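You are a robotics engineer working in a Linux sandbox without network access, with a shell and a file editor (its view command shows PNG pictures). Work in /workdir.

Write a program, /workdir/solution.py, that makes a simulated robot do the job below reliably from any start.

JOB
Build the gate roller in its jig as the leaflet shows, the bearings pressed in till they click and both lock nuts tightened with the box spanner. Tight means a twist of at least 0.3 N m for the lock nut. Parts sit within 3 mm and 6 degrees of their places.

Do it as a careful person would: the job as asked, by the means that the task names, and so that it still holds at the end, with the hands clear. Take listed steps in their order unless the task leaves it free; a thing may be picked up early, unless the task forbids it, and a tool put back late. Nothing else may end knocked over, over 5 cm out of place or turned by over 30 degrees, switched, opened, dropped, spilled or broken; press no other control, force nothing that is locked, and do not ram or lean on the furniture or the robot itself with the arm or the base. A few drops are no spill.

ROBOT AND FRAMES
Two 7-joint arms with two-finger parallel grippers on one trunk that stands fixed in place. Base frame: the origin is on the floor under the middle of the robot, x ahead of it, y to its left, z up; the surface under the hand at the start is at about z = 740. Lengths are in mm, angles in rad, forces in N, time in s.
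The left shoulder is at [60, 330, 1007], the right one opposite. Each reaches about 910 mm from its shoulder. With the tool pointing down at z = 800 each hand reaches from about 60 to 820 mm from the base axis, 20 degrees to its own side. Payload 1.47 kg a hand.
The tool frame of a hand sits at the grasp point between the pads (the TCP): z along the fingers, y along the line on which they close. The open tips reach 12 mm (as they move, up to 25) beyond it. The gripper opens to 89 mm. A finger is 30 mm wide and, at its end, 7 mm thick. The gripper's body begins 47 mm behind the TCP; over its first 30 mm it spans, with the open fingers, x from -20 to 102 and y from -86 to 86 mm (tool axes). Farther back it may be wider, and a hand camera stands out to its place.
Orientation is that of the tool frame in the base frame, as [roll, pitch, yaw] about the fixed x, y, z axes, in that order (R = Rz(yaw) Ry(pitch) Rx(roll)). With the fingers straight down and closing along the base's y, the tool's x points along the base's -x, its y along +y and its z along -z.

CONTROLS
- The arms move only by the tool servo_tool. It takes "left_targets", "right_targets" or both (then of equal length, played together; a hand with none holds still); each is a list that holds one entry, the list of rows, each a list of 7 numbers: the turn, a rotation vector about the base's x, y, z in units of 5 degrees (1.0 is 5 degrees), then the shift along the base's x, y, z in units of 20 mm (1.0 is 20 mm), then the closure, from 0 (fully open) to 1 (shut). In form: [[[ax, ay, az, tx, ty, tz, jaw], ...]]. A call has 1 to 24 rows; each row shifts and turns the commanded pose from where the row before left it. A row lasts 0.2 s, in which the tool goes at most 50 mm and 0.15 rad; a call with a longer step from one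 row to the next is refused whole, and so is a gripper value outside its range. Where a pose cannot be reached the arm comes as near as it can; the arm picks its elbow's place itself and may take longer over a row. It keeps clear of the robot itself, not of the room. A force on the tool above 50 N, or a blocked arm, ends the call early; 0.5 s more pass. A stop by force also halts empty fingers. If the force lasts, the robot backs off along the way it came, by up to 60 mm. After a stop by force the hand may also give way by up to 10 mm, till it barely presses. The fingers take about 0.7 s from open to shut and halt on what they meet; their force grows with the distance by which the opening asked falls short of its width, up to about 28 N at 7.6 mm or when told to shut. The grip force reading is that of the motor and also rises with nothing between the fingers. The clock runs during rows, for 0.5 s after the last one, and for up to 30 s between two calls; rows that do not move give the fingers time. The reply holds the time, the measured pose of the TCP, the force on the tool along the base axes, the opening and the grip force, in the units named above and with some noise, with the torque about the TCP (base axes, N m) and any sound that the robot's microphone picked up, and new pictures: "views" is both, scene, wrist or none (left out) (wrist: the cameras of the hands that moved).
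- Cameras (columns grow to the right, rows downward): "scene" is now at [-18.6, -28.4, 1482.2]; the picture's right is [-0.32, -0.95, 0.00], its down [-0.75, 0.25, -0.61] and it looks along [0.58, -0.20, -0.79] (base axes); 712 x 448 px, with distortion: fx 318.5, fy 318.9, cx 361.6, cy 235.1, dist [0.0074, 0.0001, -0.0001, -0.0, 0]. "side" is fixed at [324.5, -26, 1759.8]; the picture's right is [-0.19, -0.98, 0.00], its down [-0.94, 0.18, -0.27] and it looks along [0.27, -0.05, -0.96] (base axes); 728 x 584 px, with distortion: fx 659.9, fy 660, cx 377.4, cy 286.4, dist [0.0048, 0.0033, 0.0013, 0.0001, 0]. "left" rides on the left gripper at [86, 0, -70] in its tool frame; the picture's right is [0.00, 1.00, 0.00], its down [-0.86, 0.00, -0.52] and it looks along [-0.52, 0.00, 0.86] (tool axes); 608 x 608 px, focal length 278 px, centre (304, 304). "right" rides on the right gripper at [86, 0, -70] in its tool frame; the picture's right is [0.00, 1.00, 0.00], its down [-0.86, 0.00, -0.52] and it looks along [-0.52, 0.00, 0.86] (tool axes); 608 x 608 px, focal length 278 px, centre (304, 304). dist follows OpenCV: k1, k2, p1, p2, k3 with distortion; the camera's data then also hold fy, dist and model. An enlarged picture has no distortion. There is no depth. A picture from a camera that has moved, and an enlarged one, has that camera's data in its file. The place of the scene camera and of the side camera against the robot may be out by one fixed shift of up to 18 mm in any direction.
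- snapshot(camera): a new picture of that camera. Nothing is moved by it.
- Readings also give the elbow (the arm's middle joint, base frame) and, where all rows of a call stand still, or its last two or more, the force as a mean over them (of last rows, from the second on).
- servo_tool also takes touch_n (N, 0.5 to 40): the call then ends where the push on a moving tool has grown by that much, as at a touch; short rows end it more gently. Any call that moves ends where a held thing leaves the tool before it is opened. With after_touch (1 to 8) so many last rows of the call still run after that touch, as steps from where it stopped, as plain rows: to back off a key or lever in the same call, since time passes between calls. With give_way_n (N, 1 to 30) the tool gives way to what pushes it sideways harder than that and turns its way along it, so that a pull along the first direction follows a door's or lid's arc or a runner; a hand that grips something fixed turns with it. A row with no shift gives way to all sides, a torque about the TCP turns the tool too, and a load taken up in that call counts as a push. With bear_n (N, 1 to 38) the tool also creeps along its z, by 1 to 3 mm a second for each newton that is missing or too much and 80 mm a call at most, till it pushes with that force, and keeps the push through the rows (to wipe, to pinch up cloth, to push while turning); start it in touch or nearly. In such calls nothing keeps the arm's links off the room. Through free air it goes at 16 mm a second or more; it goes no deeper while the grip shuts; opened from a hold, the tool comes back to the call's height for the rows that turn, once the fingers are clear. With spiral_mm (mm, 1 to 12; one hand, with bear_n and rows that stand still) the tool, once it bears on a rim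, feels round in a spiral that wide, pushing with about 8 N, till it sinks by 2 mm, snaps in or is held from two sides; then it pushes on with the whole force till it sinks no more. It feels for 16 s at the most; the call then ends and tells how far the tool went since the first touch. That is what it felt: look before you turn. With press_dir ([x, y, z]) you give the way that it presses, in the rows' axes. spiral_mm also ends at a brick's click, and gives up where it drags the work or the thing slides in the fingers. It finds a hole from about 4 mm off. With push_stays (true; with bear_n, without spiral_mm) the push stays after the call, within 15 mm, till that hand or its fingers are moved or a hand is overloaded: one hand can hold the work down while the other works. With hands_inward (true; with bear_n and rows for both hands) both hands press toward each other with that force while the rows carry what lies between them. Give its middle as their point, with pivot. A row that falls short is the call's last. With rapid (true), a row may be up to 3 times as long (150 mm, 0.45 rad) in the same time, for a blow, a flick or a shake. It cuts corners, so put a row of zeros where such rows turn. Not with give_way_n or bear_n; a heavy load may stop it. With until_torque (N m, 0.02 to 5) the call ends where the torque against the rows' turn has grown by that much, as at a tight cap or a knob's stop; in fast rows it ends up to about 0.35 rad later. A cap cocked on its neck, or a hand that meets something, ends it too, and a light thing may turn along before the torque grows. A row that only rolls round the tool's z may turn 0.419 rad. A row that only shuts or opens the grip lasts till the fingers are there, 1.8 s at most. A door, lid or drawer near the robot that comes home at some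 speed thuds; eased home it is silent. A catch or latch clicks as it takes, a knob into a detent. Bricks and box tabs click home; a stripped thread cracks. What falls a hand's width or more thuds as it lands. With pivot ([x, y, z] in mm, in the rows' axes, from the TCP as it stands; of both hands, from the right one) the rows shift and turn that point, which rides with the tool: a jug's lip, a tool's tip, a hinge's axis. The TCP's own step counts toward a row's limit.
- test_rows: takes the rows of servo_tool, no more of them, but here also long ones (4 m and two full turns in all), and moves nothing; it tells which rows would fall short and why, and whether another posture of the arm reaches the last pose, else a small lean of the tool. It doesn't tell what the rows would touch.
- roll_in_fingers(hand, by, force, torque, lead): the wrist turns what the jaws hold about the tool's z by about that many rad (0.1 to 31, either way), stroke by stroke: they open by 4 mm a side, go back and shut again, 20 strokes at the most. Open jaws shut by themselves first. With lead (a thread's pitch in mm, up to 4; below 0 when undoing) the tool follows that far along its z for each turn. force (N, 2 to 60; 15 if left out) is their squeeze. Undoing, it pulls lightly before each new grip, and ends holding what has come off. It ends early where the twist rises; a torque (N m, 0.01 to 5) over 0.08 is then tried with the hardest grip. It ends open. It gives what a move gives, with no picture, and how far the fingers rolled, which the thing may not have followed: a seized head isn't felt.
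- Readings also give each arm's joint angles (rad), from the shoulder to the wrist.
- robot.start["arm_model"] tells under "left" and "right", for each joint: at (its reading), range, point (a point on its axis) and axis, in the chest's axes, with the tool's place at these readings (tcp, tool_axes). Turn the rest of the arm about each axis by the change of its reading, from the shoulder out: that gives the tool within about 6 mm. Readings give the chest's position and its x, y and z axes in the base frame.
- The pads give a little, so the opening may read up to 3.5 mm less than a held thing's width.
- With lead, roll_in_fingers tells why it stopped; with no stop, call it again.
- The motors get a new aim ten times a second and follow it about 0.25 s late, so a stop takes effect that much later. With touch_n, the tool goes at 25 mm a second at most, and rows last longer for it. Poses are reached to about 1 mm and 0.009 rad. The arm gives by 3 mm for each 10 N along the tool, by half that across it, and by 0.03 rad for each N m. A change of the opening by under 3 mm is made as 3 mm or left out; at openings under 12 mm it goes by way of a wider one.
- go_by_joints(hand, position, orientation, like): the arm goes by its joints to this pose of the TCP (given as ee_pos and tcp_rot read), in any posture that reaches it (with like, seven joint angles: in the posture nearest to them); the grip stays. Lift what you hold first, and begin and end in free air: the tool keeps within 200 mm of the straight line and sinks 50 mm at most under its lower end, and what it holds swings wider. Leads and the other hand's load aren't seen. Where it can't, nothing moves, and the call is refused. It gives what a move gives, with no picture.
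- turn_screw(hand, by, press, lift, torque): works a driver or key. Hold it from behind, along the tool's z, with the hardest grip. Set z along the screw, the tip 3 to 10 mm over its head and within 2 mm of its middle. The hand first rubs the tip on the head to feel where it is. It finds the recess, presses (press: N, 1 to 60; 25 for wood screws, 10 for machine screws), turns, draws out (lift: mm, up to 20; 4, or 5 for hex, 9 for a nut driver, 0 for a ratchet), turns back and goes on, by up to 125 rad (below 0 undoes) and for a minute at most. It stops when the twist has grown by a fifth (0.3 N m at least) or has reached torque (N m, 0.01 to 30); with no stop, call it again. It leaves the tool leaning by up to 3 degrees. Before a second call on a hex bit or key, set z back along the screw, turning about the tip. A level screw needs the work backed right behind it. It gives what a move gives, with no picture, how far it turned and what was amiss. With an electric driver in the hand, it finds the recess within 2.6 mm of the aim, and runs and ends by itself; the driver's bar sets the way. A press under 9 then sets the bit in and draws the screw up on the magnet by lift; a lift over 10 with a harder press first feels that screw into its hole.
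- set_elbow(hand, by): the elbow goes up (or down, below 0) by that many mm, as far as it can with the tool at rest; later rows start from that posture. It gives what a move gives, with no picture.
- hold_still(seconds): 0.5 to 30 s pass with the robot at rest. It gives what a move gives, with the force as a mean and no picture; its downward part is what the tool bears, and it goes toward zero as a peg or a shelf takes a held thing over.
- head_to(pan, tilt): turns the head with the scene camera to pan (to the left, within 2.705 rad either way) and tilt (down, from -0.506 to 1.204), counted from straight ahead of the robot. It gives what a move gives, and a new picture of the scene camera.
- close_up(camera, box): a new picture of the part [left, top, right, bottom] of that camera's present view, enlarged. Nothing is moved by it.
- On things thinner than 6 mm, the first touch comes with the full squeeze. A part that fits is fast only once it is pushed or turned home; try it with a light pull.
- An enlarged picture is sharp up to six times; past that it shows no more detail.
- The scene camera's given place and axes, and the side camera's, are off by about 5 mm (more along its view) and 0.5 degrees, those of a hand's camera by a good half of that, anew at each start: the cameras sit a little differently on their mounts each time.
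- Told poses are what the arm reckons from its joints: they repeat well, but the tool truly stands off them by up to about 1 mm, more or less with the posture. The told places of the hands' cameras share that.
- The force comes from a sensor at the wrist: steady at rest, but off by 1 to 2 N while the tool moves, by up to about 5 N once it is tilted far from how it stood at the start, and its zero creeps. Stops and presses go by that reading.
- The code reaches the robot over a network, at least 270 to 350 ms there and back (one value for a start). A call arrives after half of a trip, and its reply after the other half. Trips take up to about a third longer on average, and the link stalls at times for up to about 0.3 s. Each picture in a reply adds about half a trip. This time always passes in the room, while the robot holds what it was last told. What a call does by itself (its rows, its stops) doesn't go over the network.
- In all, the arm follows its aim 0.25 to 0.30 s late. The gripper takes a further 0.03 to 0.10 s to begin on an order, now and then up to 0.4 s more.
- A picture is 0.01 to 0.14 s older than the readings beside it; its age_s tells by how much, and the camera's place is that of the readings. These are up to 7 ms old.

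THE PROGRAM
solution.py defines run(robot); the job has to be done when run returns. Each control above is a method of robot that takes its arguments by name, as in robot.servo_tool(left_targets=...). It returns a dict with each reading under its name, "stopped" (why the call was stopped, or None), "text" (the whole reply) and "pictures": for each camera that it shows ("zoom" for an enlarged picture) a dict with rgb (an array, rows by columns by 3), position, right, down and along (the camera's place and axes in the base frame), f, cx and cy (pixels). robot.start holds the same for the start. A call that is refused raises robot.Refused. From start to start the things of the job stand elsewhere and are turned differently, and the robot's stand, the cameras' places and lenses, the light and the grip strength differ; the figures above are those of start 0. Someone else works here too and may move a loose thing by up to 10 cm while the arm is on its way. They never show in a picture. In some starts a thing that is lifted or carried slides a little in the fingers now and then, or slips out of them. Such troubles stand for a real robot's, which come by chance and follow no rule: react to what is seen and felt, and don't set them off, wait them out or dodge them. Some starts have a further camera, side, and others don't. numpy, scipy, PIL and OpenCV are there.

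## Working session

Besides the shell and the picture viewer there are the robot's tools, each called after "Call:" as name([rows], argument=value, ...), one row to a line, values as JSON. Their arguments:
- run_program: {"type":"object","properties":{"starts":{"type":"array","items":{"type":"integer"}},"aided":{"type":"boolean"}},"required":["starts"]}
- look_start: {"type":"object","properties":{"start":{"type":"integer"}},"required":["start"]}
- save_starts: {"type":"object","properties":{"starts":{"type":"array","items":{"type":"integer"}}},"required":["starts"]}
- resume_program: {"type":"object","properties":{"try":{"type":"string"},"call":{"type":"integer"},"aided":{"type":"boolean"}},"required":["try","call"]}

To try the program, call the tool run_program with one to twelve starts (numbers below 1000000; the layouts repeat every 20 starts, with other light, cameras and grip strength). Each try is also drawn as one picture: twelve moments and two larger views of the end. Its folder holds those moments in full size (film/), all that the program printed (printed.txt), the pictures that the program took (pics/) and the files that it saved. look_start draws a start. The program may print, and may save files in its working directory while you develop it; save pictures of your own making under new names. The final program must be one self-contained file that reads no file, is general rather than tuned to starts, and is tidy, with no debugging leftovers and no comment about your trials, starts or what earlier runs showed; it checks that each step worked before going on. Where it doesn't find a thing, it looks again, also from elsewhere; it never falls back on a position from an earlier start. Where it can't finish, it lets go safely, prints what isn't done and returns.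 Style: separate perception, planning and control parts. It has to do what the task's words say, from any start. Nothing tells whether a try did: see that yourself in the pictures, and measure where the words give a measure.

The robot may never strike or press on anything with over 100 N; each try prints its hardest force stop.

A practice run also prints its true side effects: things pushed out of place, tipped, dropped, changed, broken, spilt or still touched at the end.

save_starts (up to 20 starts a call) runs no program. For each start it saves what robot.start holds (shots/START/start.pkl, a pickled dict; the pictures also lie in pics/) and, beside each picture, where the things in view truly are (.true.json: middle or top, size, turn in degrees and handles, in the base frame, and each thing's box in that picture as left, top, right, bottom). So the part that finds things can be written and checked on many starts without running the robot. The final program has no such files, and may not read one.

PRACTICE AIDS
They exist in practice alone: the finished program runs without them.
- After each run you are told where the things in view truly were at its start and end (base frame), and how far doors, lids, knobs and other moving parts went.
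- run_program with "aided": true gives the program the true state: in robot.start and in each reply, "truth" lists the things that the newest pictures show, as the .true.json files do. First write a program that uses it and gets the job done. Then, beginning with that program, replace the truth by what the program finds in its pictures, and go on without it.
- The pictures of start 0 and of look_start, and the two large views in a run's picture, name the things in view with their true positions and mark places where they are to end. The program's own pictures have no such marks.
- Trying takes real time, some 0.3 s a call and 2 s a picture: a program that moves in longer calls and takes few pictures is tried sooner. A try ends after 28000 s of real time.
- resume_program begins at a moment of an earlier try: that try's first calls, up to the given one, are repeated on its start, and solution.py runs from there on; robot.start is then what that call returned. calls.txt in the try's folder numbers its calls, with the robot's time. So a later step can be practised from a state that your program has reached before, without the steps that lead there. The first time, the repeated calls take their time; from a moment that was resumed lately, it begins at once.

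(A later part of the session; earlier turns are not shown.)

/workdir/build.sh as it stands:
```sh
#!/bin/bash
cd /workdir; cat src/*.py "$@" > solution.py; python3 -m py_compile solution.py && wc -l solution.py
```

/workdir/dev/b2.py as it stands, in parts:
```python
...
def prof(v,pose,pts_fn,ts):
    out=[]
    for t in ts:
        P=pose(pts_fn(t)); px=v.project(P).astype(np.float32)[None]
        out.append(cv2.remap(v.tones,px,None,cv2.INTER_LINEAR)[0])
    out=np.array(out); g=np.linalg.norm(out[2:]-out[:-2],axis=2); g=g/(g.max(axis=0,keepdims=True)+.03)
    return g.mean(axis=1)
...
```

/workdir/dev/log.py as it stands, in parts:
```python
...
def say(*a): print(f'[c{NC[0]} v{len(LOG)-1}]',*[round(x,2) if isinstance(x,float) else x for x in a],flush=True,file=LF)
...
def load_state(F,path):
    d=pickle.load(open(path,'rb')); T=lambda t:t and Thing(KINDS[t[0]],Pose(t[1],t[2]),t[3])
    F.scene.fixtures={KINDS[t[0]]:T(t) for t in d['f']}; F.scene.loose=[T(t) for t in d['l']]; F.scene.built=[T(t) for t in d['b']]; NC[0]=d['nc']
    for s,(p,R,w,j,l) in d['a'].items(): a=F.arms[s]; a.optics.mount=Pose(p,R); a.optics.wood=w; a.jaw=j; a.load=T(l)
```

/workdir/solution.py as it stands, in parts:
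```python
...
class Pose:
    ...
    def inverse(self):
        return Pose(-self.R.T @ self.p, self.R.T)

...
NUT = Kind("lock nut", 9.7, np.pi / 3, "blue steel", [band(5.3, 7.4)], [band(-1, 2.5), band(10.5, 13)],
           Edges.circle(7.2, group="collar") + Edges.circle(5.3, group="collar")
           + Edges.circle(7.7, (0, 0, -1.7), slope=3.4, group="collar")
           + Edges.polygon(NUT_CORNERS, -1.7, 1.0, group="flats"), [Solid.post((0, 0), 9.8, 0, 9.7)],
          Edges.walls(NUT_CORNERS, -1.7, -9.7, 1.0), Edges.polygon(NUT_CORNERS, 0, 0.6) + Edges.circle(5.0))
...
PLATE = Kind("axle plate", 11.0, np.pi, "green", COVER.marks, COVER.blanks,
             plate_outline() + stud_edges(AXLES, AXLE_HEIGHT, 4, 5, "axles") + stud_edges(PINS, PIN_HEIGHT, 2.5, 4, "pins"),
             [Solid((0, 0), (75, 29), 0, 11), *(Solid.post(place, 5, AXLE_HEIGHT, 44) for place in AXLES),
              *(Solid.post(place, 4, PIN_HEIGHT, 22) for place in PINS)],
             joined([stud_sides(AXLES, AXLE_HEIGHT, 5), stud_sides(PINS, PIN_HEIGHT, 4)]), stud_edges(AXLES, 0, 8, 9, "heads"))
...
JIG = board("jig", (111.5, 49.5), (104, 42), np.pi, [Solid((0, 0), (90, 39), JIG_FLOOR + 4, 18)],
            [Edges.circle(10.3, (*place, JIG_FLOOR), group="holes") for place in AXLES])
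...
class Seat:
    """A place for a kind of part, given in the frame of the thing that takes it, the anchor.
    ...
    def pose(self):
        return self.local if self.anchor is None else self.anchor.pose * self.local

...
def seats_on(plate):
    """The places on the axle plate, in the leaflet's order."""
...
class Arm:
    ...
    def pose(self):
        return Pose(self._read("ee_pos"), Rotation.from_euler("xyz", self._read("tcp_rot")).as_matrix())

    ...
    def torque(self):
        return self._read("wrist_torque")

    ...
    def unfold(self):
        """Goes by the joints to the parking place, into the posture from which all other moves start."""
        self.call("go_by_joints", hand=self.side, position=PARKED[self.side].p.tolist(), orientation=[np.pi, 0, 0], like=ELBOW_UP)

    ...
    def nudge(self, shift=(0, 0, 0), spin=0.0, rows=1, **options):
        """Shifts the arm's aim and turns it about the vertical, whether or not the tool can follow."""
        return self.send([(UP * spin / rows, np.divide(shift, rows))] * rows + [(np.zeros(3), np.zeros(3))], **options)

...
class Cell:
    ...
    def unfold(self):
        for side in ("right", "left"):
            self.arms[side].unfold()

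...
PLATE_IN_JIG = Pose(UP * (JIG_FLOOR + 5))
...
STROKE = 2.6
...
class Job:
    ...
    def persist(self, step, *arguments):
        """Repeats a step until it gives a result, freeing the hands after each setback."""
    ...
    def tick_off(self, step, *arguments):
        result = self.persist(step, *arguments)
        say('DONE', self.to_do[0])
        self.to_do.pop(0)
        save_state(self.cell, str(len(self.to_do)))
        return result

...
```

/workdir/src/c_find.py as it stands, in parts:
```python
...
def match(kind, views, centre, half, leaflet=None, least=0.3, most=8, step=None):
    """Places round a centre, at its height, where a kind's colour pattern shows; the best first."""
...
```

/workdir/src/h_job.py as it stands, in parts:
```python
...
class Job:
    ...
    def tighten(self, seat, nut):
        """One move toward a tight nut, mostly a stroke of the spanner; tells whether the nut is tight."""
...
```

```bash
cd /workdir && cat > dev/t2.py <<'EOF'


import os
START=int(os.getcwd().split('start')[-1]); LIMIT=[0.9]; COUNT=[0]
def _slow(self,arm,nut):
    un=arm.torque[2]; prof=[]; COUNT[0]+=1
    start=nut.pose.inverse()*arm.pose; tw=0; piv=nut.pose.p-arm.pose.p
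    for i in range(130):
        piv=nut.pose.p-arm.pose.p; piv[2]=0
        arm.nudge(spin=-0.06 if tw<0.1 else -0.035,pivot=[float(x) for x in piv]); tw=arm.torque[2]-un
        prof.append(f"{np.degrees(arm.pose.yaw):.0f}:{tw:.2f}")
        if tw>LIMIT[0] or arm.wrist<-STROKE or self.cell.sounds: break
    say('PROFILE',' '.join(prof),self.cell.sounds,arm.opening); done=tw>LIMIT[0] or bool(self.cell.sounds) or COUNT[0]>=MAXN[0]; self.cell.sounds.clear()
    for _ in range(12):
        arm.nudge(spin=0.03)
        if arm.torque[2]-un<0.04: break
    if done: COUNT[0]=0
    return 1.0 if done else 0.0
MAXN=[6]
Job.stroke=_slow
def _do(self):
    self.cell.unfold()
    jig=self.persist(self.lookout.survey)
    seats=seats_on(self.tick_off(self.build_in,Seat(PLATE,jig,PLATE_IN_JIG,8.0,2*np.pi,JIG.edges)))
    if START==256: seats=[s for s in seats if s.kind is NUT]
    parts={seat:self.tick_off(self.build_in,seat) for seat in seats}
    ns=[s for s in seats if s.kind is NUT]
    if START==261: ns=ns[::-1]
    for lim,n in ((0.9,6),(0.9,1),(1.8,1)):
        LIMIT[0]=lim; MAXN[0]=n
        for s in ns:
            say('PROFILE nut',s.pose.p,'limit',lim)
            self.persist(self.tighten,s,parts[s])
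Job.do=_do
EOF
./build.sh dev/log.py dev/t2.py && python3 -c "import ast;ast.parse(open('solution.py').read())"
```

```text
2299 solution.py
```

Call:
run_program(starts=[254,256,261])

```text
start 254: the program ran to its end; ended at 2994 s after 1501 calls; force stops 0; side effects: none; picture: runs/033_start254/film.png
truly, at the start (base frame, mm): axle plate middle [728.0, 52.0, 769.0], turned -84.0 degrees; stem block middle [383.0, 170.0, 754.0], turned 12.0 degrees; cover plate middle [709.0, 237.0, 766.0], turned -88.0 degrees; grooved wheel middle [643.0, -255.0, 749.0], turned 98.0 degrees; brass spacer middle [799.0, -18.0, 744.0], turned 15.0 degrees; grooved wheel middle [572.0, -356.0, 749.0], turned -46.0 degrees; brass spacer middle [573.0, -225.0, 744.0], turned -111.0 degrees; brass spacer middle [423.0, -94.0, 744.0], turned 44.0 degrees; ball bearing middle [433.0, -18.0, 744.0], turned -152.0 degrees; lock nut middle [707.0, -215.0, 756.0], turned -88.0 degrees; ball bearing middle [733.0, -57.0, 744.0], turned 84.0 degrees; lock nut middle [720.0, -250.0, 764.0], turned -90.0 degrees; box spanner middle [550.0, 390.0, 808.0], turned 0.0 degrees
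truly, at the end (base frame, mm): axle plate middle [601.0, 2.0, 793.0], turned -108.0 degrees; stem block middle [584.0, 8.0, 790.0], turned -107.0 degrees; cover plate middle [602.0, 2.0, 806.0], turned -107.0 degrees; grooved wheel middle [600.0, -45.0, 786.0], turned 129.0 degrees; brass spacer middle [601.0, -45.0, 800.0], turned 51.0 degrees; brass spacer middle [628.0, 40.0, 780.0], turned -10.0 degrees; grooved wheel middle [628.0, 40.0, 785.0], turned -41.0 degrees; brass spacer middle [601.0, -45.0, 782.0], turned -114.0 degrees; brass spacer middle [628.0, 41.0, 798.0], turned 22.0 degrees; ball bearing middle [628.0, 40.0, 789.0], turned 168.0 degrees; lock nut middle [629.0, 41.0, 812.0], turned -96.0 degrees; ball bearing middle [600.0, -45.0, 791.0], turned 89.0 degrees; lock nut middle [601.0, -45.0, 813.0], turned -158.0 degrees
Setback: the right arm was stopped: stopped in row 6 (right hand): the held thing left the tool; the commanded pose is now the measured one
Setback: the spanner does not come off the nut
Setback: the left arm was stopped: stopped in row 6 (left hand): the held thing left the tool; the commanded pose is now the measured one
Setback: the left arm was stopped: stopped in row 5 (left hand): the held thing left the tool; the commanded pose is now the measured one
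Setback: the nut does not show on its axle
Setback: the nut does not show on its axle
Setback: the nut does not show on its axle
Setback: the box spanner has slipped
Setback: the nut does not show on its axle
Setback: the nut does not show on its axle
Setback: the left arm was stopped: stopped in row 1 (left hand): the held thing left the tool; the commanded pose is now the measured one
Setback: the nut does not show on its axle
Setback: the right arm was stopped: stopped in row 9 (right hand): the held thing left the tool; the commanded pose is now the measured one
Stopped: several attempts did not help.
Not done: tighten the first lock nut, tighten the second lock nut, put the spanner back, check the work.

start 256: the program ran to its end; ended at 2191 s after 1118 calls; force stops 0; side effects: none; picture: runs/033_start256/film.png
truly, at the start (base frame, mm): axle plate middle [460.0, 51.0, 770.0], turned 170.0 degrees; stem block middle [456.0, 325.0, 754.0], turned 26.0 degrees; cover plate middle [711.0, 290.0, 766.0], turned -90.0 degrees; grooved wheel middle [484.0, -102.0, 749.0], turned 57.0 degrees; brass spacer middle [741.0, -22.0, 744.0], turned -40.0 degrees; brass spacer middle [592.0, -154.0, 744.0], turned 109.0 degrees; grooved wheel middle [709.0, 109.0, 749.0], turned 164.0 degrees; brass spacer middle [698.0, -76.0, 744.0], turned 128.0 degrees; brass spacer middle [797.0, -323.0, 744.0], turned 156.0 degrees; ball bearing middle [512.0, -216.0, 744.0], turned 2.0 degrees; lock nut middle [720.0, -150.0, 764.0], turned -90.0 degrees; ball bearing middle [680.0, -401.0, 744.0], turned 43.0 degrees; lock nut middle [721.0, -185.0, 760.0], turned -97.0 degrees; box spanner middle [550.0, 440.0, 808.0], turned 0.0 degrees
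truly, at the end (base frame, mm): axle plate middle [572.0, 56.0, 793.0], turned -110.0 degrees; stem block middle [456.0, 325.0, 754.0], turned 26.0 degrees; cover plate middle [711.0, 290.0, 766.0], turned -90.0 degrees; grooved wheel middle [484.0, -102.0, 749.0], turned 57.0 degrees; brass spacer middle [741.0, -22.0, 744.0], turned -40.0 degrees; brass spacer middle [592.0, -154.0, 744.0], turned 109.0 degrees; grooved wheel middle [709.0, 109.0, 749.0], turned 164.0 degrees; brass spacer middle [698.0, -76.0, 744.0], turned 128.0 degrees; brass spacer middle [797.0, -323.0, 744.0], turned 156.0 degrees; ball bearing middle [512.0, -216.0, 744.0], turned 2.0 degrees; lock nut middle [599.0, 93.0, 813.0], turned -79.0 degrees; ball bearing middle [680.0, -401.0, 744.0], turned 43.0 degrees; lock nut middle [569.0, 9.0, 814.0], turned -94.0 degrees; box spanner middle [400.0, 25.0, 796.0], turned -42.0 degrees
Setback: no spanner stand is to be found
Setback: the nut does not show on its axle
Setback: the nut does not show on its axle
Setback: the nut does not show on its axle
Setback: the nut does not show on its axle
Setback: the nut does not show on its axle
Setback: the nut does not show on its axle
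Setback: the nut does not show on its axle
Setback: the nut does not show on its axle
Setback: the nut does not show on its axle
Setback: the nut does not show on its axle
Setback: the nut does not show on its axle
Setback: the nut does not show on its axle
Setback: the nut does not show on its axle
Setback: the nut does not show on its axle
Setback: the nut does not show on its axle
Setback: the nut does not show on its axle
Stopped: several attempts did not help.
Not done: build in the grooved wheel, build in the grooved wheel, build in the ball bearing, build in the ball bearing, build in the brass spacer, build in the brass spacer, build in the stem block, build in the cover plate, build in the lock nut, build in the lock nut, tighten the first lock nut, tighten the second lock nut, put the spanner back, check the work.

start 261: the program ran to its end; ended at 2728 s after 1244 calls; force stops 0; side effects: none; picture: runs/033_start261/film.png
truly, at the start (base frame, mm): axle plate middle [662.0, 48.0, 770.0], turned -97.0 degrees; stem block middle [483.0, 407.0, 754.0], turned 21.0 degrees; cover plate middle [706.0, 337.0, 766.0], turned -90.0 degrees; grooved wheel middle [789.0, -211.0, 749.0], turned 112.0 degrees; brass spacer middle [486.0, 210.0, 744.0], turned -4.0 degrees; brass spacer middle [540.0, -86.0, 744.0], turned 148.0 degrees; grooved wheel middle [760.0, 108.0, 749.0], turned 152.0 degrees; brass spacer middle [367.0, 88.0, 744.0], turned -174.0 degrees; brass spacer middle [613.0, -232.0, 744.0], turned -51.0 degrees; ball bearing middle [425.0, -81.0, 744.0], turned 14.0 degrees; lock nut middle [732.0, -117.0, 756.0], turned -95.0 degrees; ball bearing middle [536.0, -257.0, 744.0], turned 142.0 degrees; lock nut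 middle [720.0, -150.0, 764.0], turned -90.0 degrees; box spanner middle [550.0, 490.0, 808.0], turned 0.0 degrees
truly, at the end (base frame, mm): axle plate middle [606.0, 100.0, 792.0], turned -120.0 degrees; stem block middle [590.0, 109.0, 793.0], turned -120.0 degrees; cover plate middle [609.0, 100.0, 805.0], turned -119.0 degrees; grooved wheel middle [639.0, 132.0, 779.0], turned 128.0 degrees; brass spacer middle [597.0, 54.0, 798.0], turned -44.0 degrees; brass spacer middle [593.0, 55.0, 780.0], turned 114.0 degrees; grooved wheel middle [594.0, 54.0, 785.0], turned 156.0 degrees; brass spacer middle [642.0, 132.0, 792.0], turned -171.0 degrees; brass spacer middle [638.0, 133.0, 775.0], turned -46.0 degrees; ball bearing middle [595.0, 54.0, 789.0], turned -11.0 degrees; lock nut middle [644.0, 131.0, 806.0], turned -174.0 degrees; ball bearing middle [640.0, 132.0, 783.0], turned 149.0 degrees; lock nut middle [600.0, 53.0, 812.0], turned -90.0 degrees; box spanner middle [399.0, 49.0, 796.0], turned -132.0 degrees
Setback: the spanner does not come off the nut
Setback: the nut does not show on its axle
Setback: the nut does not show on its axle
Setback: the spanner does not go over the nut
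Setback: the right arm was stopped: stopped in row 12 (right hand): the held thing left the tool; the commanded pose is now the measured one
Setback: the nut does not show on its axle
Setback: the nut does not show on its axle
Setback: the nut does not show on its axle
Setback: the nut does not show on its axle
Setback: the right arm was stopped: stopped in row 5 (right hand): the held thing left the tool; the commanded pose is now the measured one
Setback: the nut does not show on its axle
Setback: the nut does not show on its axle
Stopped: several attempts did not help.
Not done: tighten the first lock nut, tighten the second lock nut, put the spanner back, check the work.
```

```bash
cd /workdir; for s in 254 256 261; do echo == $s; grep -E "PROFILE|heard" runs/033_start$s/log.txt | python3 -c "
import sys,re
for l in sys.stdin:
    w=l.split()
    items=[x for x in w if re.fullmatch(r'-?\d+:-?[\d.]+',x)]
    if not items: print(l.strip()[:160]); continue
    v=[float(x.split(':')[1]) for x in items]
    keep=[x for i,x in enumerate(items) if i==0 or i==len(v)-1 or max(v[max(0,i-1):i+3])>0.085]
    print(w[0],len(items),' '.join(keep),l[l.rfind('['):].strip())
"; done
```

```text
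== 254
[c220 v56]   > servo_tool {} None {'heard': 'snap'} <[600.7  40.6 818.1] y-28.2 t20.8> [-4.1  1.9 21.1] [ 0.04  0.11 -0.01] 13.7
[c267 v61]   > servo_tool {} None {'heard': 'snap'} <[601.1 -43.8 818.6] y28.0 t21.2> [-4.6 -2.1 27.6] [-0.15  0.32 -0.02] 13.3
[c503 v118] PROFILE nut [596.29  43.5  812.91] limit 0.9
[c607 87 117:0.01 -179:0.06 [] 17.6
[c711 89 123:0.00 180:0.06 [] 17.6
[c765 44 120:0.02 -17:0.04 -21:0.05 -24:0.51 -25:0.96 [] 18.4
[c768 v127] PROFILE nut [596.24 -46.5  812.91] limit 0.9
[c864 89 117:-0.01 175:0.02 [] 17.6
[c964 89 117:0.04 114:0.09 110:0.09 106:0.08 103:0.08 99:0.09 96:0.03 -79:0.08 -83:0.08 -86:0.09 -90:0.09 -93:0.07 174:0.05 [] 17.6
[c1055 76 116:0.00 9:0.04 5:0.03 2:0.09 -1:0.10 -3:0.11 -5:0.08 -9:0.14 -11:0.11 -13:0.09 -16:0.12 -18:0.14 -20:0.15 -22:0.17 -24:0.17 -26:0.17 -28:0.21 -30:0.22 -32:0.27 -34:0.24 -36:0.28 -38:0.28 -40:0.27 -42:0.31 -44:0.32 -46:0.34 -48:0.38 -50:0.44 -52:0.43 -54:0.43 -56:0.52 -58:0.51 -60:0.52 -62:0.55 -64:0.58 -66:0.60 -68:0.61 -70:0.70 -72:0.74 -74:0.74 -76:0.76 -78:0.79 -80:0.81 -81:0.87 -84:0.90 -86:0.92 [] 18.0
[c1058 v133] PROFILE nut [596.29  43.5  812.91] limit 0.9
[c1072 3 98:0.00 96:0.73 95:1.10 [] 18.4
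[c1076 v135] PROFILE nut [596.24 -46.5  812.91] limit 0.9
[c1086 3 97:0.01 95:0.72 93:0.91 [] 18.0
[c1089 v137] PROFILE nut [596.29  43.5  812.91] limit 1.8
[c1115 16 98:0.02 96:0.83 94:1.05 92:1.07 90:1.12 88:1.10 86:1.16 84:1.24 82:1.28 80:1.35 78:1.40 77:1.46 75:1.53 73:1.64 71:1.73 69:1.82 [] 33.8
== 256
[c203 v62] PROFILE nut [593.78  95.34 812.78] limit 0.9
[c304 76 83:0.00 -175:0.05 [] 17.6
[c405 88 126:0.00 -173:0.04 [] 17.6
[c481 63 127:0.00 -35:0.06 -38:0.08 -41:0.15 -43:0.14 -45:0.23 -47:0.25 -49:0.28 -51:0.30 -53:0.35 -55:0.40 -57:0.42 -59:0.47 -61:0.47 -63:0.50 -65:0.49 -67:0.91 [] 18.3
[c484 v71] PROFILE nut [594.34   5.34 812.78] limit 0.9
[c583 88 118:0.00 178:0.03 [] 17.6
[c685 89 120:-0.01 178:0.05 [] 17.6
[c746 48 118:0.00 15:0.04 11:0.05 8:0.09 5:0.16 3:0.20 1:0.23 -2:0.25 -3:0.31 -5:0.34 -8:0.37 -10:0.41 -12:0.45 -13:0.49 -15:0.49 -18:0.48 -19:0.49 -21:0.88 -23:0.97 [] 19.1
[c750 v77] PROFILE nut [593.78  95.34 812.78] limit 0.9
[c759 3 116:0.01 114:0.73 113:0.95 [] 18.3
[c763 v79] PROFILE nut [594.34   5.34 812.78] limit 0.9
[c773 3 102:0.10 99:0.89 98:0.94 [] 18.7
[c777 v81] PROFILE nut [593.78  95.34 812.78] limit 1.8
[c799 16 116:0.00 114:0.70 112:0.96 111:1.05 109:1.08 107:1.14 105:1.17 103:1.24 101:1.28 99:1.34 97:1.43 96:1.48 94:1.51 92:1.64 90:1.72 88:1.84 [] 33.9
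[c812 v83] PROFILE nut [594.34   5.34 812.78] limit 1.8
== 261
[c213 v49]   > servo_tool {} None {'heard': 'snap'} <[599.9 141.7 817.6] y-19.1 t21.1> [-4.4  1.5 26.3] [ 0.03  0.24 -0.01] 13.3
[c254 v54]   > servo_tool {} None {'heard': 'snap'} <[599.6  52.1 817.8] y-27.2 t21.8> [-1.6  1.2 26.8] [ 0.01  0.15 -0.03] 13.3
[c477 v101] PROFILE nut [594.71  53.7  812.76] limit 0.9
[c580 85 109:0.00 -179:0.04 [] 17.8
[c617 28 123:0.00 85:0.03 82:0.08 78:0.16 76:0.19 74:0.23 72:0.27 70:0.31 69:0.34 67:0.36 65:0.41 63:0.44 61:0.49 59:0.49 57:0.48 55:0.49 54:0.87 52:0.97 [] 18.9
[c621 v108] PROFILE nut [594.79 143.7  812.76] limit 0.9
[c712 84 117:0.00 -168:0.05 [] 17.8
[c805 84 133:0.01 6:0.07 2:0.07 -1:0.09 -5:0.15 -7:0.10 -9:0.12 -10:0.13 -13:0.15 -14:0.13 -17:0.17 -19:0.17 -21:0.16 -23:0.17 -24:0.19 -26:0.23 -29:0.26 -30:0.26 -32:0.30 -34:0.32 -36:0.34 -39:0.33 -40:0.36 -42:0.38 -44:0.41 -46:0.43 -48:0.43 -50:0.47 -52:0.51 -54:0.46 -56:0.50 -58:0.54 -60:0.56 -62:0.59 -64:0.57 -66:0.62 -68:0.63 -70:0.68 -72:0.67 -74:0.74 -76:0.77 -78:0.82 -80:0.85 -82:0.87 -85:0.53 -85:0.88 -89:0.42 -89:0.93 [] 18.5
[c808 v112] PROFILE nut [594.71  53.7  812.76] limit 0.9
[c819 3 116:0.01 114:0.65 112:0.94 [] 18.5
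[c823 v114] PROFILE nut [594.79 143.7  812.76] limit 0.9
[c833 3 92:0.00 90:0.63 88:0.96 [] 18.5
[c836 v116] PROFILE nut [594.71  53.7  812.76] limit 1.8
[c860 16 116:0.00 114:0.73 112:0.96 111:1.06 108:1.09 106:1.16 103:1.20 102:1.27 100:1.33 98:1.40 96:1.44 94:1.52 92:1.63 90:1.71 88:1.77 86:1.95 [] 35.1
```

```bash
cd /workdir && cat > dev/turns.py <<'EOF'
import sys,re,numpy as np
for d in sys.argv[1:]:
    L=open(d+'/log.txt').read().splitlines()
    J={}
    for l in open(d+'/joints.txt'):
        m=re.match(r'(\d+) (\w) (\S+) \[(.*?)\] <\[(.*?)\] y(\S+)',l)
        J[int(m.group(1))]=(m.group(2),m.group(3),[float(x) for x in m.group(4).split()],[float(x) for x in m.group(5).split()],float(m.group(6)))
    i0=next(i for i,l in enumerate(L) if 'DONE build in the cover' in l)
    hs=[[]]
    for l in L[i0:]:
        if '] height' in l and 'None' not in l: hs[-1].append(float(l.split()[-1]))
        if 'DONE build in the lock' in l: hs.append([])
    fing=[sum(min(25,2*np.pi*(h-2.2)/1.5) for h in x[:-1]) for x in hs[:2]]
    c0=int(re.match(r'\[c(\d+)',[l for l in L if 'DONE build in the lock' in l][-1]).group(1))
    tot={}; prev=None
    for c in sorted(J):
        if c<c0: continue
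        s,k,q,p,y=J[c]
        if prev and prev[0]==s and abs(p[2]-916)<3.5 and abs(prev[3][2]-916)<3.5 and np.hypot(p[0]-prev[3][0],p[1]-prev[3][1])<4:
            key=round(p[1]/10)
            key=next((k for k in tot if abs(k-key)<2),key)
            dq=np.degrees(q[6]-prev[2][6])*(1 if s=='l' else -1)
            t=tot.setdefault(key,[0,0]); t[0]-=dq
            if dq<-15: t[1]+=1
        prev=J[c]
    print(d[5:],[[round(h,1) for h in x] for x in hs[:2]],'fingers',np.degrees(fing).round(),'spanner',[(round(a),b) for a,b in tot.values()][:2],'total',[round(np.degrees(f)+a-0*b) for f,(a,b) in zip(fing,tot.values())])
EOF
python3 dev/turns.py runs/031_* runs/032_* runs/033_start254 runs/033_start261; grep "height" runs/033_start256/log.txt
```

```text
031_start231 [[7.8, 3.4], [7.6, 3.9, 1.5]] fingers [1356. 1704.] spanner [(713, 8), (345, 4)] total [2069, 2049]
031_start241 [[8.0, 3.2], [8.1, 3.6]] fingers [1399. 1426.] spanner [(692, 8), (865, 9)] total [2091, 2290]
031_start242 [[8.1, 3.3], [7.9, 3.4]] fingers [1421. 1361.] spanner [(509, 6), (370, 4)] total [1930, 1730]
031_start243 [[8.1, 3.6], [7.7, 3.3]] fingers [1418. 1310.] spanner [(713, 9), (752, 8)] total [2131, 2062]
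031_start244 [[8.2, 3.4], [7.8, 3.9, 1.2]] fingers [1432. 1738.] spanner [(700, 8), (355, 4)] total [2133, 2093]
031_start246 [[7.8, 3.9, 1.5], [8.2, 3.1]] fingers [1766. 1432.] spanner [(309, 3), (740, 8)] total [2076, 2173]
031_start247 [[8.0, 3.4], [7.7, 4.0, 2.5]] fingers [1397. 1752.] spanner [(698, 8), (511, 5)] total [2095, 2263]
031_start248 [[8.3, 3.5], [7.9, 5.0, 2.1]] fingers [1432. 2033.] spanner [(710, 8), (401, 4)] total [2143, 2434]
031_start249 [[8.4, 4.0, 2.0], [7.7, 3.7]] fingers [1869. 1310.] spanner [(289, 4), (112, 1)] total [2159, 1423]
031_start251 [[7.7, 3.6], [7.8, 3.5]] fingers [1310. 1349.] spanner [(710, 9), (732, 8)] total [2021, 2081]
031_start252 [[7.6, 3.1], [7.9, 3.6]] fingers [1291. 1375.] spanner [(681, 8), (761, 9)] total [1972, 2137]
031_start253 [[7.7, 3.4], [7.6, 3.0]] fingers [1330. 1289.] spanner [(547, 7), (762, 8)] total [1877, 2051]
032_start254 [[7.8, 3.0], [7.8, 3.5]] fingers [1334. 1337.] spanner [(697, 8), (756, 8)] total [2031, 2093]
032_start255 [[7.8, 3.4], [8.0, 3.9, 1.9]] fingers [1349. 1786.] spanner [(621, 7), (144, 2)] total [1970, 1930]
032_start256 [[7.6, 3.0], [7.7, 3.5]] fingers [1286. 1315.] spanner [(682, 8), (659, 7)] total [1969, 1974]
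032_start257 [[7.9, 3.7], [7.5, 4.5, 2.5]] fingers [1366. 1819.] spanner [(705, 8), (269, 3)] total [2070, 2088]
032_start258 [[7.6, 3.9, 1.7], [8.0, 3.6]] fingers [1697. 1385.] spanner [(264, 3), (288, 3)] total [1960, 1672]
032_start259 [[7.8, 4.2, 1.7], [8.7, 3.4]] fingers [1817. 1432.] spanner [(66, 1), (480, 5)] total [1883, 1912]
032_start260 [[7.5, 3.1], [6.8, 2.8]] fingers [1279. 1102.] spanner [(701, 8), (748, 8)] total [1981, 1849]
032_start261 [[8.2, 3.3], [7.5, 3.7, 2.1]] fingers [1428. 1634.] spanner [(420, 5), (207, 2)] total [1848, 1841]
032_start262 [[8.5, 3.5], [8.1, 3.7, 2.4]] fingers [1432. 1776.] spanner [(717, 8), (417, 4)] total [2149, 2193]
032_start263 [[8.9, 4.1, 2.0], [8.5, 3.8, 2.2]] fingers [1893. 1826.] spanner [(261, 3), (391, 4)] total [2154, 2217]
032_start264 [[7.4, 3.4], [7.8, 2.9]] fingers [1253. 1332.] spanner [(686, 8), (719, 8)] total [1939, 2051]
032_start265 [[8.0, 3.6], [8.3, 3.8, 1.5]] fingers [1382. 1821.] spanner [(414, 5), (199, 2)] total [1796, 2021]
033_start254 [[8.4, 2.8], [8.2, 3.3]] fingers [1432. 1432.] spanner [(697, 0), (570, 0)] total [2130, 2002]
033_start261 [[7.6, 4.0, 2.0], [8.2, 3.7, 2.1]] fingers [1740. 1798.] spanner [(360, 0), (495, 0)] total [2100, 2293]
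[c75 v33] height None
[c96 v38] height 0.29
[c102 v40] height None
[c130 v45] height 7.97
[c139 v47] height 3.19
[c151 v52] height None
[c168 v55] height None
[c188 v60] height 8.39
[c202 v62] height 3.53
```

```bash
cd /workdir && cat src/a_parts.py
```

```text
def box_points(low, high, spacing):
    """Points on the faces of a box."""
    axes = [np.linspace(a, b, int(np.ceil((b - a) / spacing)) + 1) for a, b in zip(low, high)]
    points = np.stack(np.meshgrid(*axes), axis=-1).reshape(-1, 3)
    return points[np.any((points == low) | (points == high), axis=1)]


class Solid:
    """An upright box or cylinder in a thing's frame, reaching down from its top."""

    def __init__(self, centre, half, top, depth, radius=0.0):
        self.centre = np.array([*centre, top - depth / 2], float)
        self.half, self.radius = np.array([*half, depth / 2], float), radius

    @staticmethod
    def post(centre, radius, top, depth):
        return Solid(centre, (0, 0), top, depth, radius)

    def surface(self):
        half = self.half + [self.radius, self.radius, 0]
        points = box_points(-half, half, 7.0)
        if self.radius:
            points[:, :2] /= np.maximum(1, np.linalg.norm(points[:, :2], axis=1, keepdims=True) / self.radius)
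        return self.centre + points

    def distance(self, points):
        beyond = np.abs(points - self.centre) - self.half
        flat = (np.linalg.norm(np.maximum(beyond[..., :2], 0), axis=-1)
                + np.minimum(beyond[..., :2].max(axis=-1), 0) - self.radius)
        return (np.hypot(np.maximum(flat, 0), np.maximum(beyond[..., 2], 0))
                + np.minimum(np.maximum(flat, beyond[..., 2]), 0))


def turned_over(height):
    return Pose(-UP * height, turn([0, np.pi, 0]))


class Kind:
    """A kind of thing. Its frame sits in the middle of its top face, z up.

    height: of that face over the thing's foot; period: the turn after which it looks the same;
    colours: the cues that find it, its top's first; marks, blanks: patches (x, y, half x, half y,
    inner radius, outer radius) where the top's cue is present and absent; edges: those of its top;
    sides, underside: its other edges, the latter as they lie once the thing is turned over.
    """

    def __init__(self, name, height, period, colours, marks, blanks, edges, solids, sides=None, underside=None):
        self.name, self.height, self.period, self.colours = name, height, period, colours.split()
        self.marks, self.blanks, self.edges, self.solids = marks, blanks, edges, solids
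        self.radius = max(np.linalg.norm(np.abs(s.centre[:2]) + s.half[:2]) + s.radius for s in solids)
        self.size = max(self.radius, height)
        self.turned_over, self.is_reversible = turned_over(height), underside is None
        if sides is not None:
            self.all_edges = edges.without_slopes() + sides + (underside or edges).without_slopes().posed(self.turned_over)
            self.middle = (self.all_edges.points.min(axis=0) + self.all_edges.points.max(axis=0)) / 2
            self.whole_turn = 2 * np.pi if period == np.pi else period
            self.extent = np.linalg.norm(self.all_edges.points - self.middle, axis=1).max()


class Thing:
    """A kind of thing at a pose; score tells how sure the cameras are of it."""

    def __init__(self, kind, pose, score=1.0):
        self.kind, self.pose, self.score = kind, pose, score

    @property
    def is_upright(self):
        return self.pose.R[2, 2] > np.cos(0.5)

    def distance(self, points):
        local = self.pose.inverse()(points)
        return np.min([solid.distance(local) for solid in self.kind.solids], axis=0)


def band(inner, outer, x=0.0, y=0.0):
    return x, y, 0, 0, inner, outer


def slab(half_x, half_y, x=0.0, y=0.0, inner=-1.0, outer=0.1):
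    return x, y, half_x, half_y, inner, outer


def ring_edges(outer, bore, chamfer):
    """The top of a ring whose rim and bore are both chamfered."""
    return (Edges.circle(outer - chamfer, count=72) + Edges.circle(outer, (0, 0, -chamfer), 36, slope=1.5)
            + Edges.circle(bore + chamfer) + Edges.circle(bore, (0, 0, -chamfer), 24, slope=-1.5))


def ring_sides(outer, height, chamfer, groove=0.0):
    """The outline of a ring, which may have a V-groove of some depth round its middle."""
    lip, spacing = groove - height / 2, min(outer / 11, 1.5)
    half = Edges.lathe([(0, 0), (outer - chamfer, 0), (outer, -chamfer), (outer, lip)], spacing)
    if groove:
        half += Edges.lathe([(outer, lip), (outer - groove, -height / 2)], 0.7) + Edges.circle(outer, (0, 0, lip), 90, slope=50)
    return half + half.posed(turned_over(height))


def board(name, half, screws, period, solids, edges=()):
    """A wooden board that four screws hold to the bench."""
    places = rectangle(-screws[0], screws[0], -screws[1], screws[1])
    outline = Edges.polygon(rectangle(-half[0], half[0], -half[1], half[1]), -0.4, 10, group="outline")
    return Kind(name, 12.0, period, "steel", [band(-1, 3.5, *place) for place in places],
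                [band(5.5, 8, *place) for place in places],
                joined([outline, *(Edges.circle(3.75, (*place, 0.2), 20, group="screws") for place in places), *edges]),
                [Solid((0, 0), half, 0, 12), *solids])


def plate_outline():
    """The plates' outline against what lies behind them."""
    corners = rectangle(-74.9, 74.9, -28.9, 28.9)
    return Edges.polygon(corners, -0.4, 4, UP, "outline") + Edges.polygon(corners, -4.6, 4, -UP, "outline")


def stud_edges(places, height, flat, radius, group):
    return joined([Edges.circle(flat, (*place, height), 32, group=group)
                   + Edges.circle(radius, (*place, height - 1.7), 32, slope=1.5, group=group) for place in places])


def stud_sides(places, height, radius):
    return joined([Edges.lathe([(radius, height), (radius, 0)], 2.0).posed(Pose((*place, 0))) for place in places])


def socket_arc(radius, z):
    """The parts of a circle on the spanner's socket that show past the ends of its handle."""
    circle = Edges.circle(radius, (0, 0, z), 140, slope=50, group="socket")
    return circle.where(np.abs(circle.points[:, 0]) > 0.65 * radius)


AXLES = np.array([[-45.0, 14.0], [45.0, 14.0]])
PINS = np.array([[0.0, 10.0], [0.0, -16.0]])
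AXLE_HEIGHT, PIN_HEIGHT, PEG_HEIGHT = 44.0, 22.0, 12.0
JIG_FLOOR = 14.0
THREAD_PITCH = 1.5
NUT_CORNERS = 9.8 * np.array([[np.cos(a), np.sin(a)] for a in np.arange(6) * np.pi / 3])
PLATE_SIDES = Edges.walls(rectangle(-75, 75, -29, 29), 0, -5, 12.0)

SPACER = Kind("brass spacer", 9.0, 0.0, "brass", [band(6.5, 10)], [band(-1, 3.5), band(14, 17)],
              ring_edges(11, 5.35, 0.8), [Solid.post((0, 0), 11, 0, 9)], ring_sides(11, 9, 0.8))
BEARING = Kind("ball bearing", 9.0, 0.0, "red steel", [band(8.5, 12)], [band(-1, 6), band(14.5, 17)],
               ring_edges(15, 5.25, 0.7) + Edges.circle(12.4, count=72) + Edges.circle(8.0, count=60),
               [Solid.post((0, 0), 15, 0, 9)], ring_sides(15, 9, 0.7))
WHEEL = Kind("grooved wheel", 18.0, 0.0, "steel", [band(17.5, 26)], [band(-1, 8), band(32, 37)],
             ring_edges(28, 15.2, 1.0), [Solid.post((0, 0), 28, 0, 18)], ring_sides(28, 18, 1.0, 6.0), ring_edges(28, 12, 1.0))
NUT = Kind("lock nut", 9.7, np.pi / 3, "blue steel", [band(5.3, 7.4)], [band(-1, 2.5), band(10.5, 13)],
           Edges.circle(7.2, group="collar") + Edges.circle(5.3, group="collar")
           + Edges.circle(7.7, (0, 0, -1.7), slope=3.4, group="collar")
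           + Edges.polygon(NUT_CORNERS, -1.7, 1.0, group="flats"), [Solid.post((0, 0), 9.8, 0, 9.7)],
          Edges.walls(NUT_CORNERS, -1.7, -9.7, 1.0), Edges.polygon(NUT_CORNERS, 0, 0.6) + Edges.circle(5.0))
BLOCK = Kind("stem block", 27.2, np.pi, "steel", [slab(10, 6), slab(2, 23, 8.5), slab(2, 23, -8.5)],
             [slab(12, 25, inner=4, outer=9)],
             joined([Edges.polygon(rectangle(-11.1, 11.1, -25, 24.1), 0, 2, group="outline"),
                     *(Edges.circle(5.2, (0, y, 0), group="holes")
                       + Edges.circle(4.2, (0, y, -1), slope=-1.5, group="holes") for y in (-13, 13))]),
             [Solid((0, 0), (12, 25), 0, 27.2), Solid((0, -40), (6, 15.5), -7.6, 12)],
             Edges.walls(rectangle(-12, 12, -25, 25), 0, -27.2, 3.0)
             + Edges.lathe([(0, 55.5), (5.7, 55.5), (5.7, 25)], 2.0).posed(Pose((0, 0, -13.6), turn([np.pi / 2, 0, 0]))))
COVER = Kind("cover plate", 5.0, np.pi, "green", [slab(70, 25)], [slab(75, 29, inner=5, outer=14)],
             joined([plate_outline(), *(Edges.circle(5.5, (*place, 0), group="holes") for place in AXLES)]),
             [Solid((0, 0), (75, 29), 0, 5)], PLATE_SIDES)
PLATE = Kind("axle plate", 11.0, np.pi, "green", COVER.marks, COVER.blanks,
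             plate_outline() + stud_edges(AXLES, AXLE_HEIGHT, 4, 5, "axles") + stud_edges(PINS, PIN_HEIGHT, 2.5, 4, "pins"),
             [Solid((0, 0), (75, 29), 0, 11), *(Solid.post(place, 5, AXLE_HEIGHT, 44) for place in AXLES),
              *(Solid.post(place, 4, PIN_HEIGHT, 22) for place in PINS)],
             joined([stud_sides(AXLES, AXLE_HEIGHT, 5), stud_sides(PINS, PIN_HEIGHT, 4)]), stud_edges(AXLES, 0, 8, 9, "heads"))
SPANNER = Kind("box spanner", 103.0, np.pi, "red", [slab(39, 7)], [slab(42, 9, inner=5, outer=11)],
               Edges.lathe([(0, 42), (7, 42), (9, 40), (9, -40), (7, -42), (0, -42)], 2.0, "handle").posed(Pose(R=turn([0, np.pi / 2, 0])))
               + socket_arc(12, -103) + socket_arc(12, -79),
               [Solid((0, 0), (42, 9), 9, 18), Solid.post((0, 0), 6, 0, 103), Solid.post((0, 0), 13, -70, 33)],
               Edges.lathe([(5.5, -9), (5.5, -73), (12, -79), (12, -103), (0, -103)], 2.0), Edges.circle(12, count=24))
SPANNER_STAND = board("spanner stand", (25, 27), (17, 20), np.pi, [Solid.post((0, 0), 7.3, PEG_HEIGHT, PEG_HEIGHT)])
JIG = board("jig", (111.5, 49.5), (104, 42), np.pi, [Solid((0, 0), (90, 39), JIG_FLOOR + 4, 18)],
            [Edges.circle(10.3, (*place, JIG_FLOOR), group="holes") for place in AXLES])
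RACK = board("plate rack", (84.5, 81.5), (77, 74), np.pi, [Solid((x, 0), (5, 72), 12, 12) for x in (-26.5, 26.5)],
             [Edges.polygon(rectangle(x - 5, x + 5, -68, 68), 12, 5) for x in (-26.5, 26.5)])
NUT_STAND = board("nut stand", (55, 22), (47, 14), np.pi,
                  [Solid.post((x, 0), radius, top, top) for x in (-25, 25) for radius, top in ((7, 8), (3.5, 11))])
LEAFLET = Kind("leaflet", 1.0, 2 * np.pi, "paper", [slab(210, 12, y=13)],
               [slab(210, 5, y=-7), slab(14, 12, 234, 8), slab(14, 12, -234, 8)], None,
               [Solid((0, 100 + 0.3 * z), (213, 100 - 0.3 * z), z + 10, z + 10) for z in range(0, 270, 15)])
```

```bash
cd /workdir && sed -n 444,456p runs/032_start256/calls.txt && cat > dev/t3.py <<'EOF'


def sweep(self,arm,nut,un,sign,angle,limit):
    prof=[]; tw=0; w0=arm.wrist
    while abs(arm.wrist-w0)<angle and -STROKE<arm.wrist<STROKE+0.2 or not prof:
        piv=nut.pose.p-arm.pose.p; piv[2]=0
        arm.nudge(spin=-sign*(0.08 if abs(tw)<0.1 else 0.04),pivot=[float(x) for x in piv]); tw=arm.torque[2]-un
        prof.append(f"{np.degrees(arm.pose.yaw):.0f}:{tw:.2f}")
        if tw*sign>limit: break
    say('PROFILE',sign,' '.join(prof),self.cell.sounds,arm.opening)
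    return tw
PLAN=[None]
def _slow(self,arm,nut):
    un=arm.torque[2]; what=PLAN[0]
    if what=='find':   # till the end, then back
        tw=sweep(self,arm,nut,un,1,9,0.8)
        if tw>0.8: sweep(self,arm,nut,un,-1,2.0,1.2); sign=-1
        else: sign=1
    elif what=='tight':
        tw=sweep(self,arm,nut,un,1,9,0.8); sign=1
    for _ in range(12):
        arm.nudge(spin=0.03*sign)
        if sign*(arm.torque[2]-un)<0.03: break
    return 1.0 if tw>0.8 else 0.0
_fast=Job.stroke
def run(robot):
    job=Job(robot); load_state(job.cell,'/workdir/runs/032_start256/state_4.pkl')
    seats=[s for s in seats_on(job.scene.built[0]) if s.kind is NUT]
    nuts=[t for t in job.scene.built if t.kind is NUT]
    for s,n in zip(seats,nuts):
        for _ in range(2): job.tighten(s,n)
    Job.stroke=_slow
    for i,what in ((0,'find'),(1,'find'),(0,'find'),(1,'tight'),(0,'find'),(0,'tight')):
        PLAN[0]=what; say('PROFILE nut',i,what); job.persist(job.tighten,seats[i],nuts[i])
EOF
cat > dev/prof.py <<'EOF'
import sys,re
for l in open(sys.argv[1]+'/log.txt'):
    if 'PROFILE' not in l and '] nut ' not in l: continue
    w=l.split()
    items=[x for x in w if re.fullmatch(r'-?\d+:-?[\d.]+',x)]
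    if not items: print(l.strip()[:160]); continue
    v=[abs(float(x.split(':')[1])) for x in items]
    keep=[x for i,x in enumerate(items) if i==0 or i==len(v)-1 or max(v[max(0,i-1):i+3])>0.085]
    print(w[0],len(items),' '.join(keep),l[l.rfind('['):].strip())
EOF
./build.sh dev/log.py dev/t3.py
```

```text
444 1170.5 s roll_in_fingers
445 1172.0 s servo_tool
446 1177.9 s servo_tool
447 1179.5 s servo_tool
448 1179.8 s close_up
449 1182.1 s servo_tool
450 1182.8 s close_up
451 1184.9 s servo_tool
452 1188.3 s servo_tool
453 1188.6 s close_up
454 1190.9 s servo_tool
455 1191.2 s close_up
456 1193.6 s servo_tool
2299 solution.py
```

Call:
resume_program(try="032_start256", call=451)

```text
start 256: the program ran to its end; ended at 1979 s after 482 calls; force stops 0; side effects: gr spanner is still touched; picture: runs/034_start256/film.png
truly, at the start (base frame, mm): axle plate middle [460.0, 51.0, 770.0], turned 170.0 degrees; stem block middle [456.0, 325.0, 754.0], turned 26.0 degrees; cover plate middle [711.0, 290.0, 766.0], turned -90.0 degrees; grooved wheel middle [484.0, -102.0, 749.0], turned 57.0 degrees; brass spacer middle [741.0, -22.0, 744.0], turned -40.0 degrees; brass spacer middle [592.0, -154.0, 744.0], turned 109.0 degrees; grooved wheel middle [709.0, 109.0, 749.0], turned 164.0 degrees; brass spacer middle [698.0, -76.0, 744.0], turned 128.0 degrees; brass spacer middle [797.0, -323.0, 744.0], turned 156.0 degrees; ball bearing middle [512.0, -216.0, 744.0], turned 2.0 degrees; lock nut middle [720.0, -150.0, 764.0], turned -90.0 degrees; ball bearing middle [680.0, -401.0, 744.0], turned 43.0 degrees; lock nut middle [721.0, -185.0, 760.0], turned -97.0 degrees; box spanner middle [550.0, 440.0, 808.0], turned 0.0 degrees
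truly, at the end (base frame, mm): axle plate middle [580.0, 50.0, 787.0], turned -91.0 degrees; stem block middle [561.0, 50.0, 785.0], turned -91.0 degrees; cover plate middle [579.0, 50.0, 801.0], turned -91.0 degrees; grooved wheel middle [593.0, 5.0, 780.0], turned 70.0 degrees; brass spacer middle [593.0, 5.0, 793.0], turned -40.0 degrees; brass spacer middle [594.0, 95.0, 793.0], turned 139.0 degrees; grooved wheel middle [594.0, 95.0, 780.0], turned 133.0 degrees; brass spacer middle [594.0, 5.0, 775.0], turned 142.0 degrees; brass spacer middle [594.0, 95.0, 775.0], turned -160.0 degrees; ball bearing middle [594.0, 95.0, 784.0], turned 30.0 degrees; lock nut middle [594.0, 95.0, 807.0], turned -118.0 degrees; ball bearing middle [593.0, 5.0, 784.0], turned 75.0 degrees; lock nut middle [594.0, 5.0, 808.0], turned -78.0 degrees; box spanner middle [596.0, 95.0, 886.0], turned -2.0 degrees; roller leaflet middle [915.0, 55.0, 873.0], turned -98.0 degrees
```

```bash
cd /workdir; python3 dev/prof.py runs/034_start256
```

```text
[c466 v3] nut <lock nut [594.85  95.13 817.52] y26.4 t0.1 s0.91>
[c485 v5] nut <lock nut [594.83  95.18 816.36] y39.8 t0.1 s0.93>
[c502 v7] nut <lock nut [594.33   5.31 817.78] y30.9 t0.2 s0.91>
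[c521 v9] nut <lock nut [594.21   5.05 816.46] y28.2 t0.2 s0.94>
[c539 v10] PROFILE nut 0 find
[c542 v11] nut <lock nut [594.67  95.14 815.29] y36.9 t0.5 s0.95>
[c574 27 122:0.00 12:0.03 8:0.04 4:0.94 [] 18.3
[c601 27 7:-0.02 12:0.01 16:-0.22 18:-0.49 21:-0.05 122:-0.04 [] 17.6
[c603 v12] PROFILE nut 1 find
[c605 v13] nut <lock nut [595.66   5.06 815.66] y30.8 t0.3 s0.95>
[c643 32 116:-0.01 -17:0.03 -21:0.03 -24:0.82 [] 17.9
[c670 27 -21:-0.01 -17:-0.02 -12:-0.21 -11:-0.51 -8:-0.04 93:-0.08 [] 17.6
[c672 v14] PROFILE nut 0 find
[c674 v15] nut <lock nut [594.51  95.17 815.5 ] y27.2 t0.4 s0.95>
[c704 26 112:0.02 16:0.03 12:0.03 8:0.25 6:0.72 4:0.95 [] 18.7
[c730 26 7:0.00 122:-0.06 [] 17.6
[c732 v16] PROFILE nut 1 tight
[c734 v17] nut <lock nut [595.65   5.16 815.59] y-2.2 t0.3 s0.95>
[c768 26 83:0.02 -13:0.05 -18:0.04 -22:0.22 -23:0.75 -25:0.97 [] 18.7
[c772 v18] PROFILE nut 0 find
[c774 v19] nut <lock nut [595.39  95.01 814.95] y26.2 t0.4 s0.90>
[c835 55 112:0.01 20:0.07 15:0.08 11:0.09 6:0.15 4:0.12 2:0.14 -1:0.16 -3:0.17 -5:0.18 -7:0.19 -10:0.18 -12:0.19 -14:0.24 -16:0.26 -18:0.24 -21:0.26 -23:0.30 -25:0.34 -28:0.34 -30:0.38 -32:0.43 -34:0.44 -37:0.48 -39:0.49 -41:0.54 -43:0.54 -46:0.55 -48:0.58 -50:0.62 -52:0.66 -54:0.66 -56:0.76 -59:0.72 -61:0.76 -63:0.81 [] 17.9
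[c878 43 -61:0.00 -56:0.00 -52:-0.20 -50:-0.52 -47:-0.51 -45:-0.50 -43:-0.48 -41:-0.44 -38:-0.38 -36:-0.40 -34:-0.41 -31:-0.39 -29:-0.32 -26:-0.39 -24:-0.36 -22:-0.37 -20:-0.35 -17:-0.37 -15:-0.34 -12:-0.26 -10:-0.29 -8:-0.27 -6:-0.24 -3:-0.23 -1:-0.24 1:-0.24 3:-0.21 6:-0.19 8:-0.18 10:-0.15 13:-0.13 15:-0.11 18:-0.08 22:-0.11 24:-0.10 26:-0.11 29:-0.08 56:-0.07 [] 17.6
[c880 v20] PROFILE nut 0 tight
[c882 v21] nut <lock nut [595.38  94.74 814.75] y21.3 t0.4 s0.91>
[c930 43 107:0.00 84:0.05 79:0.07 75:0.10 72:0.10 70:0.13 68:0.14 66:0.13 63:0.14 61:0.15 59:0.13 56:0.16 54:0.18 52:0.15 50:0.21 48:0.19 45:0.26 43:0.23 41:0.26 38:0.30 36:0.30 34:0.33 32:0.32 30:0.38 27:0.42 25:0.40 23:0.43 21:0.46 18:0.50 16:0.54 14:0.55 12:0.56 9:0.61 7:0.63 5:0.67 3:0.70 0:0.74 -2:0.74 -4:0.81 [] 17.9
```

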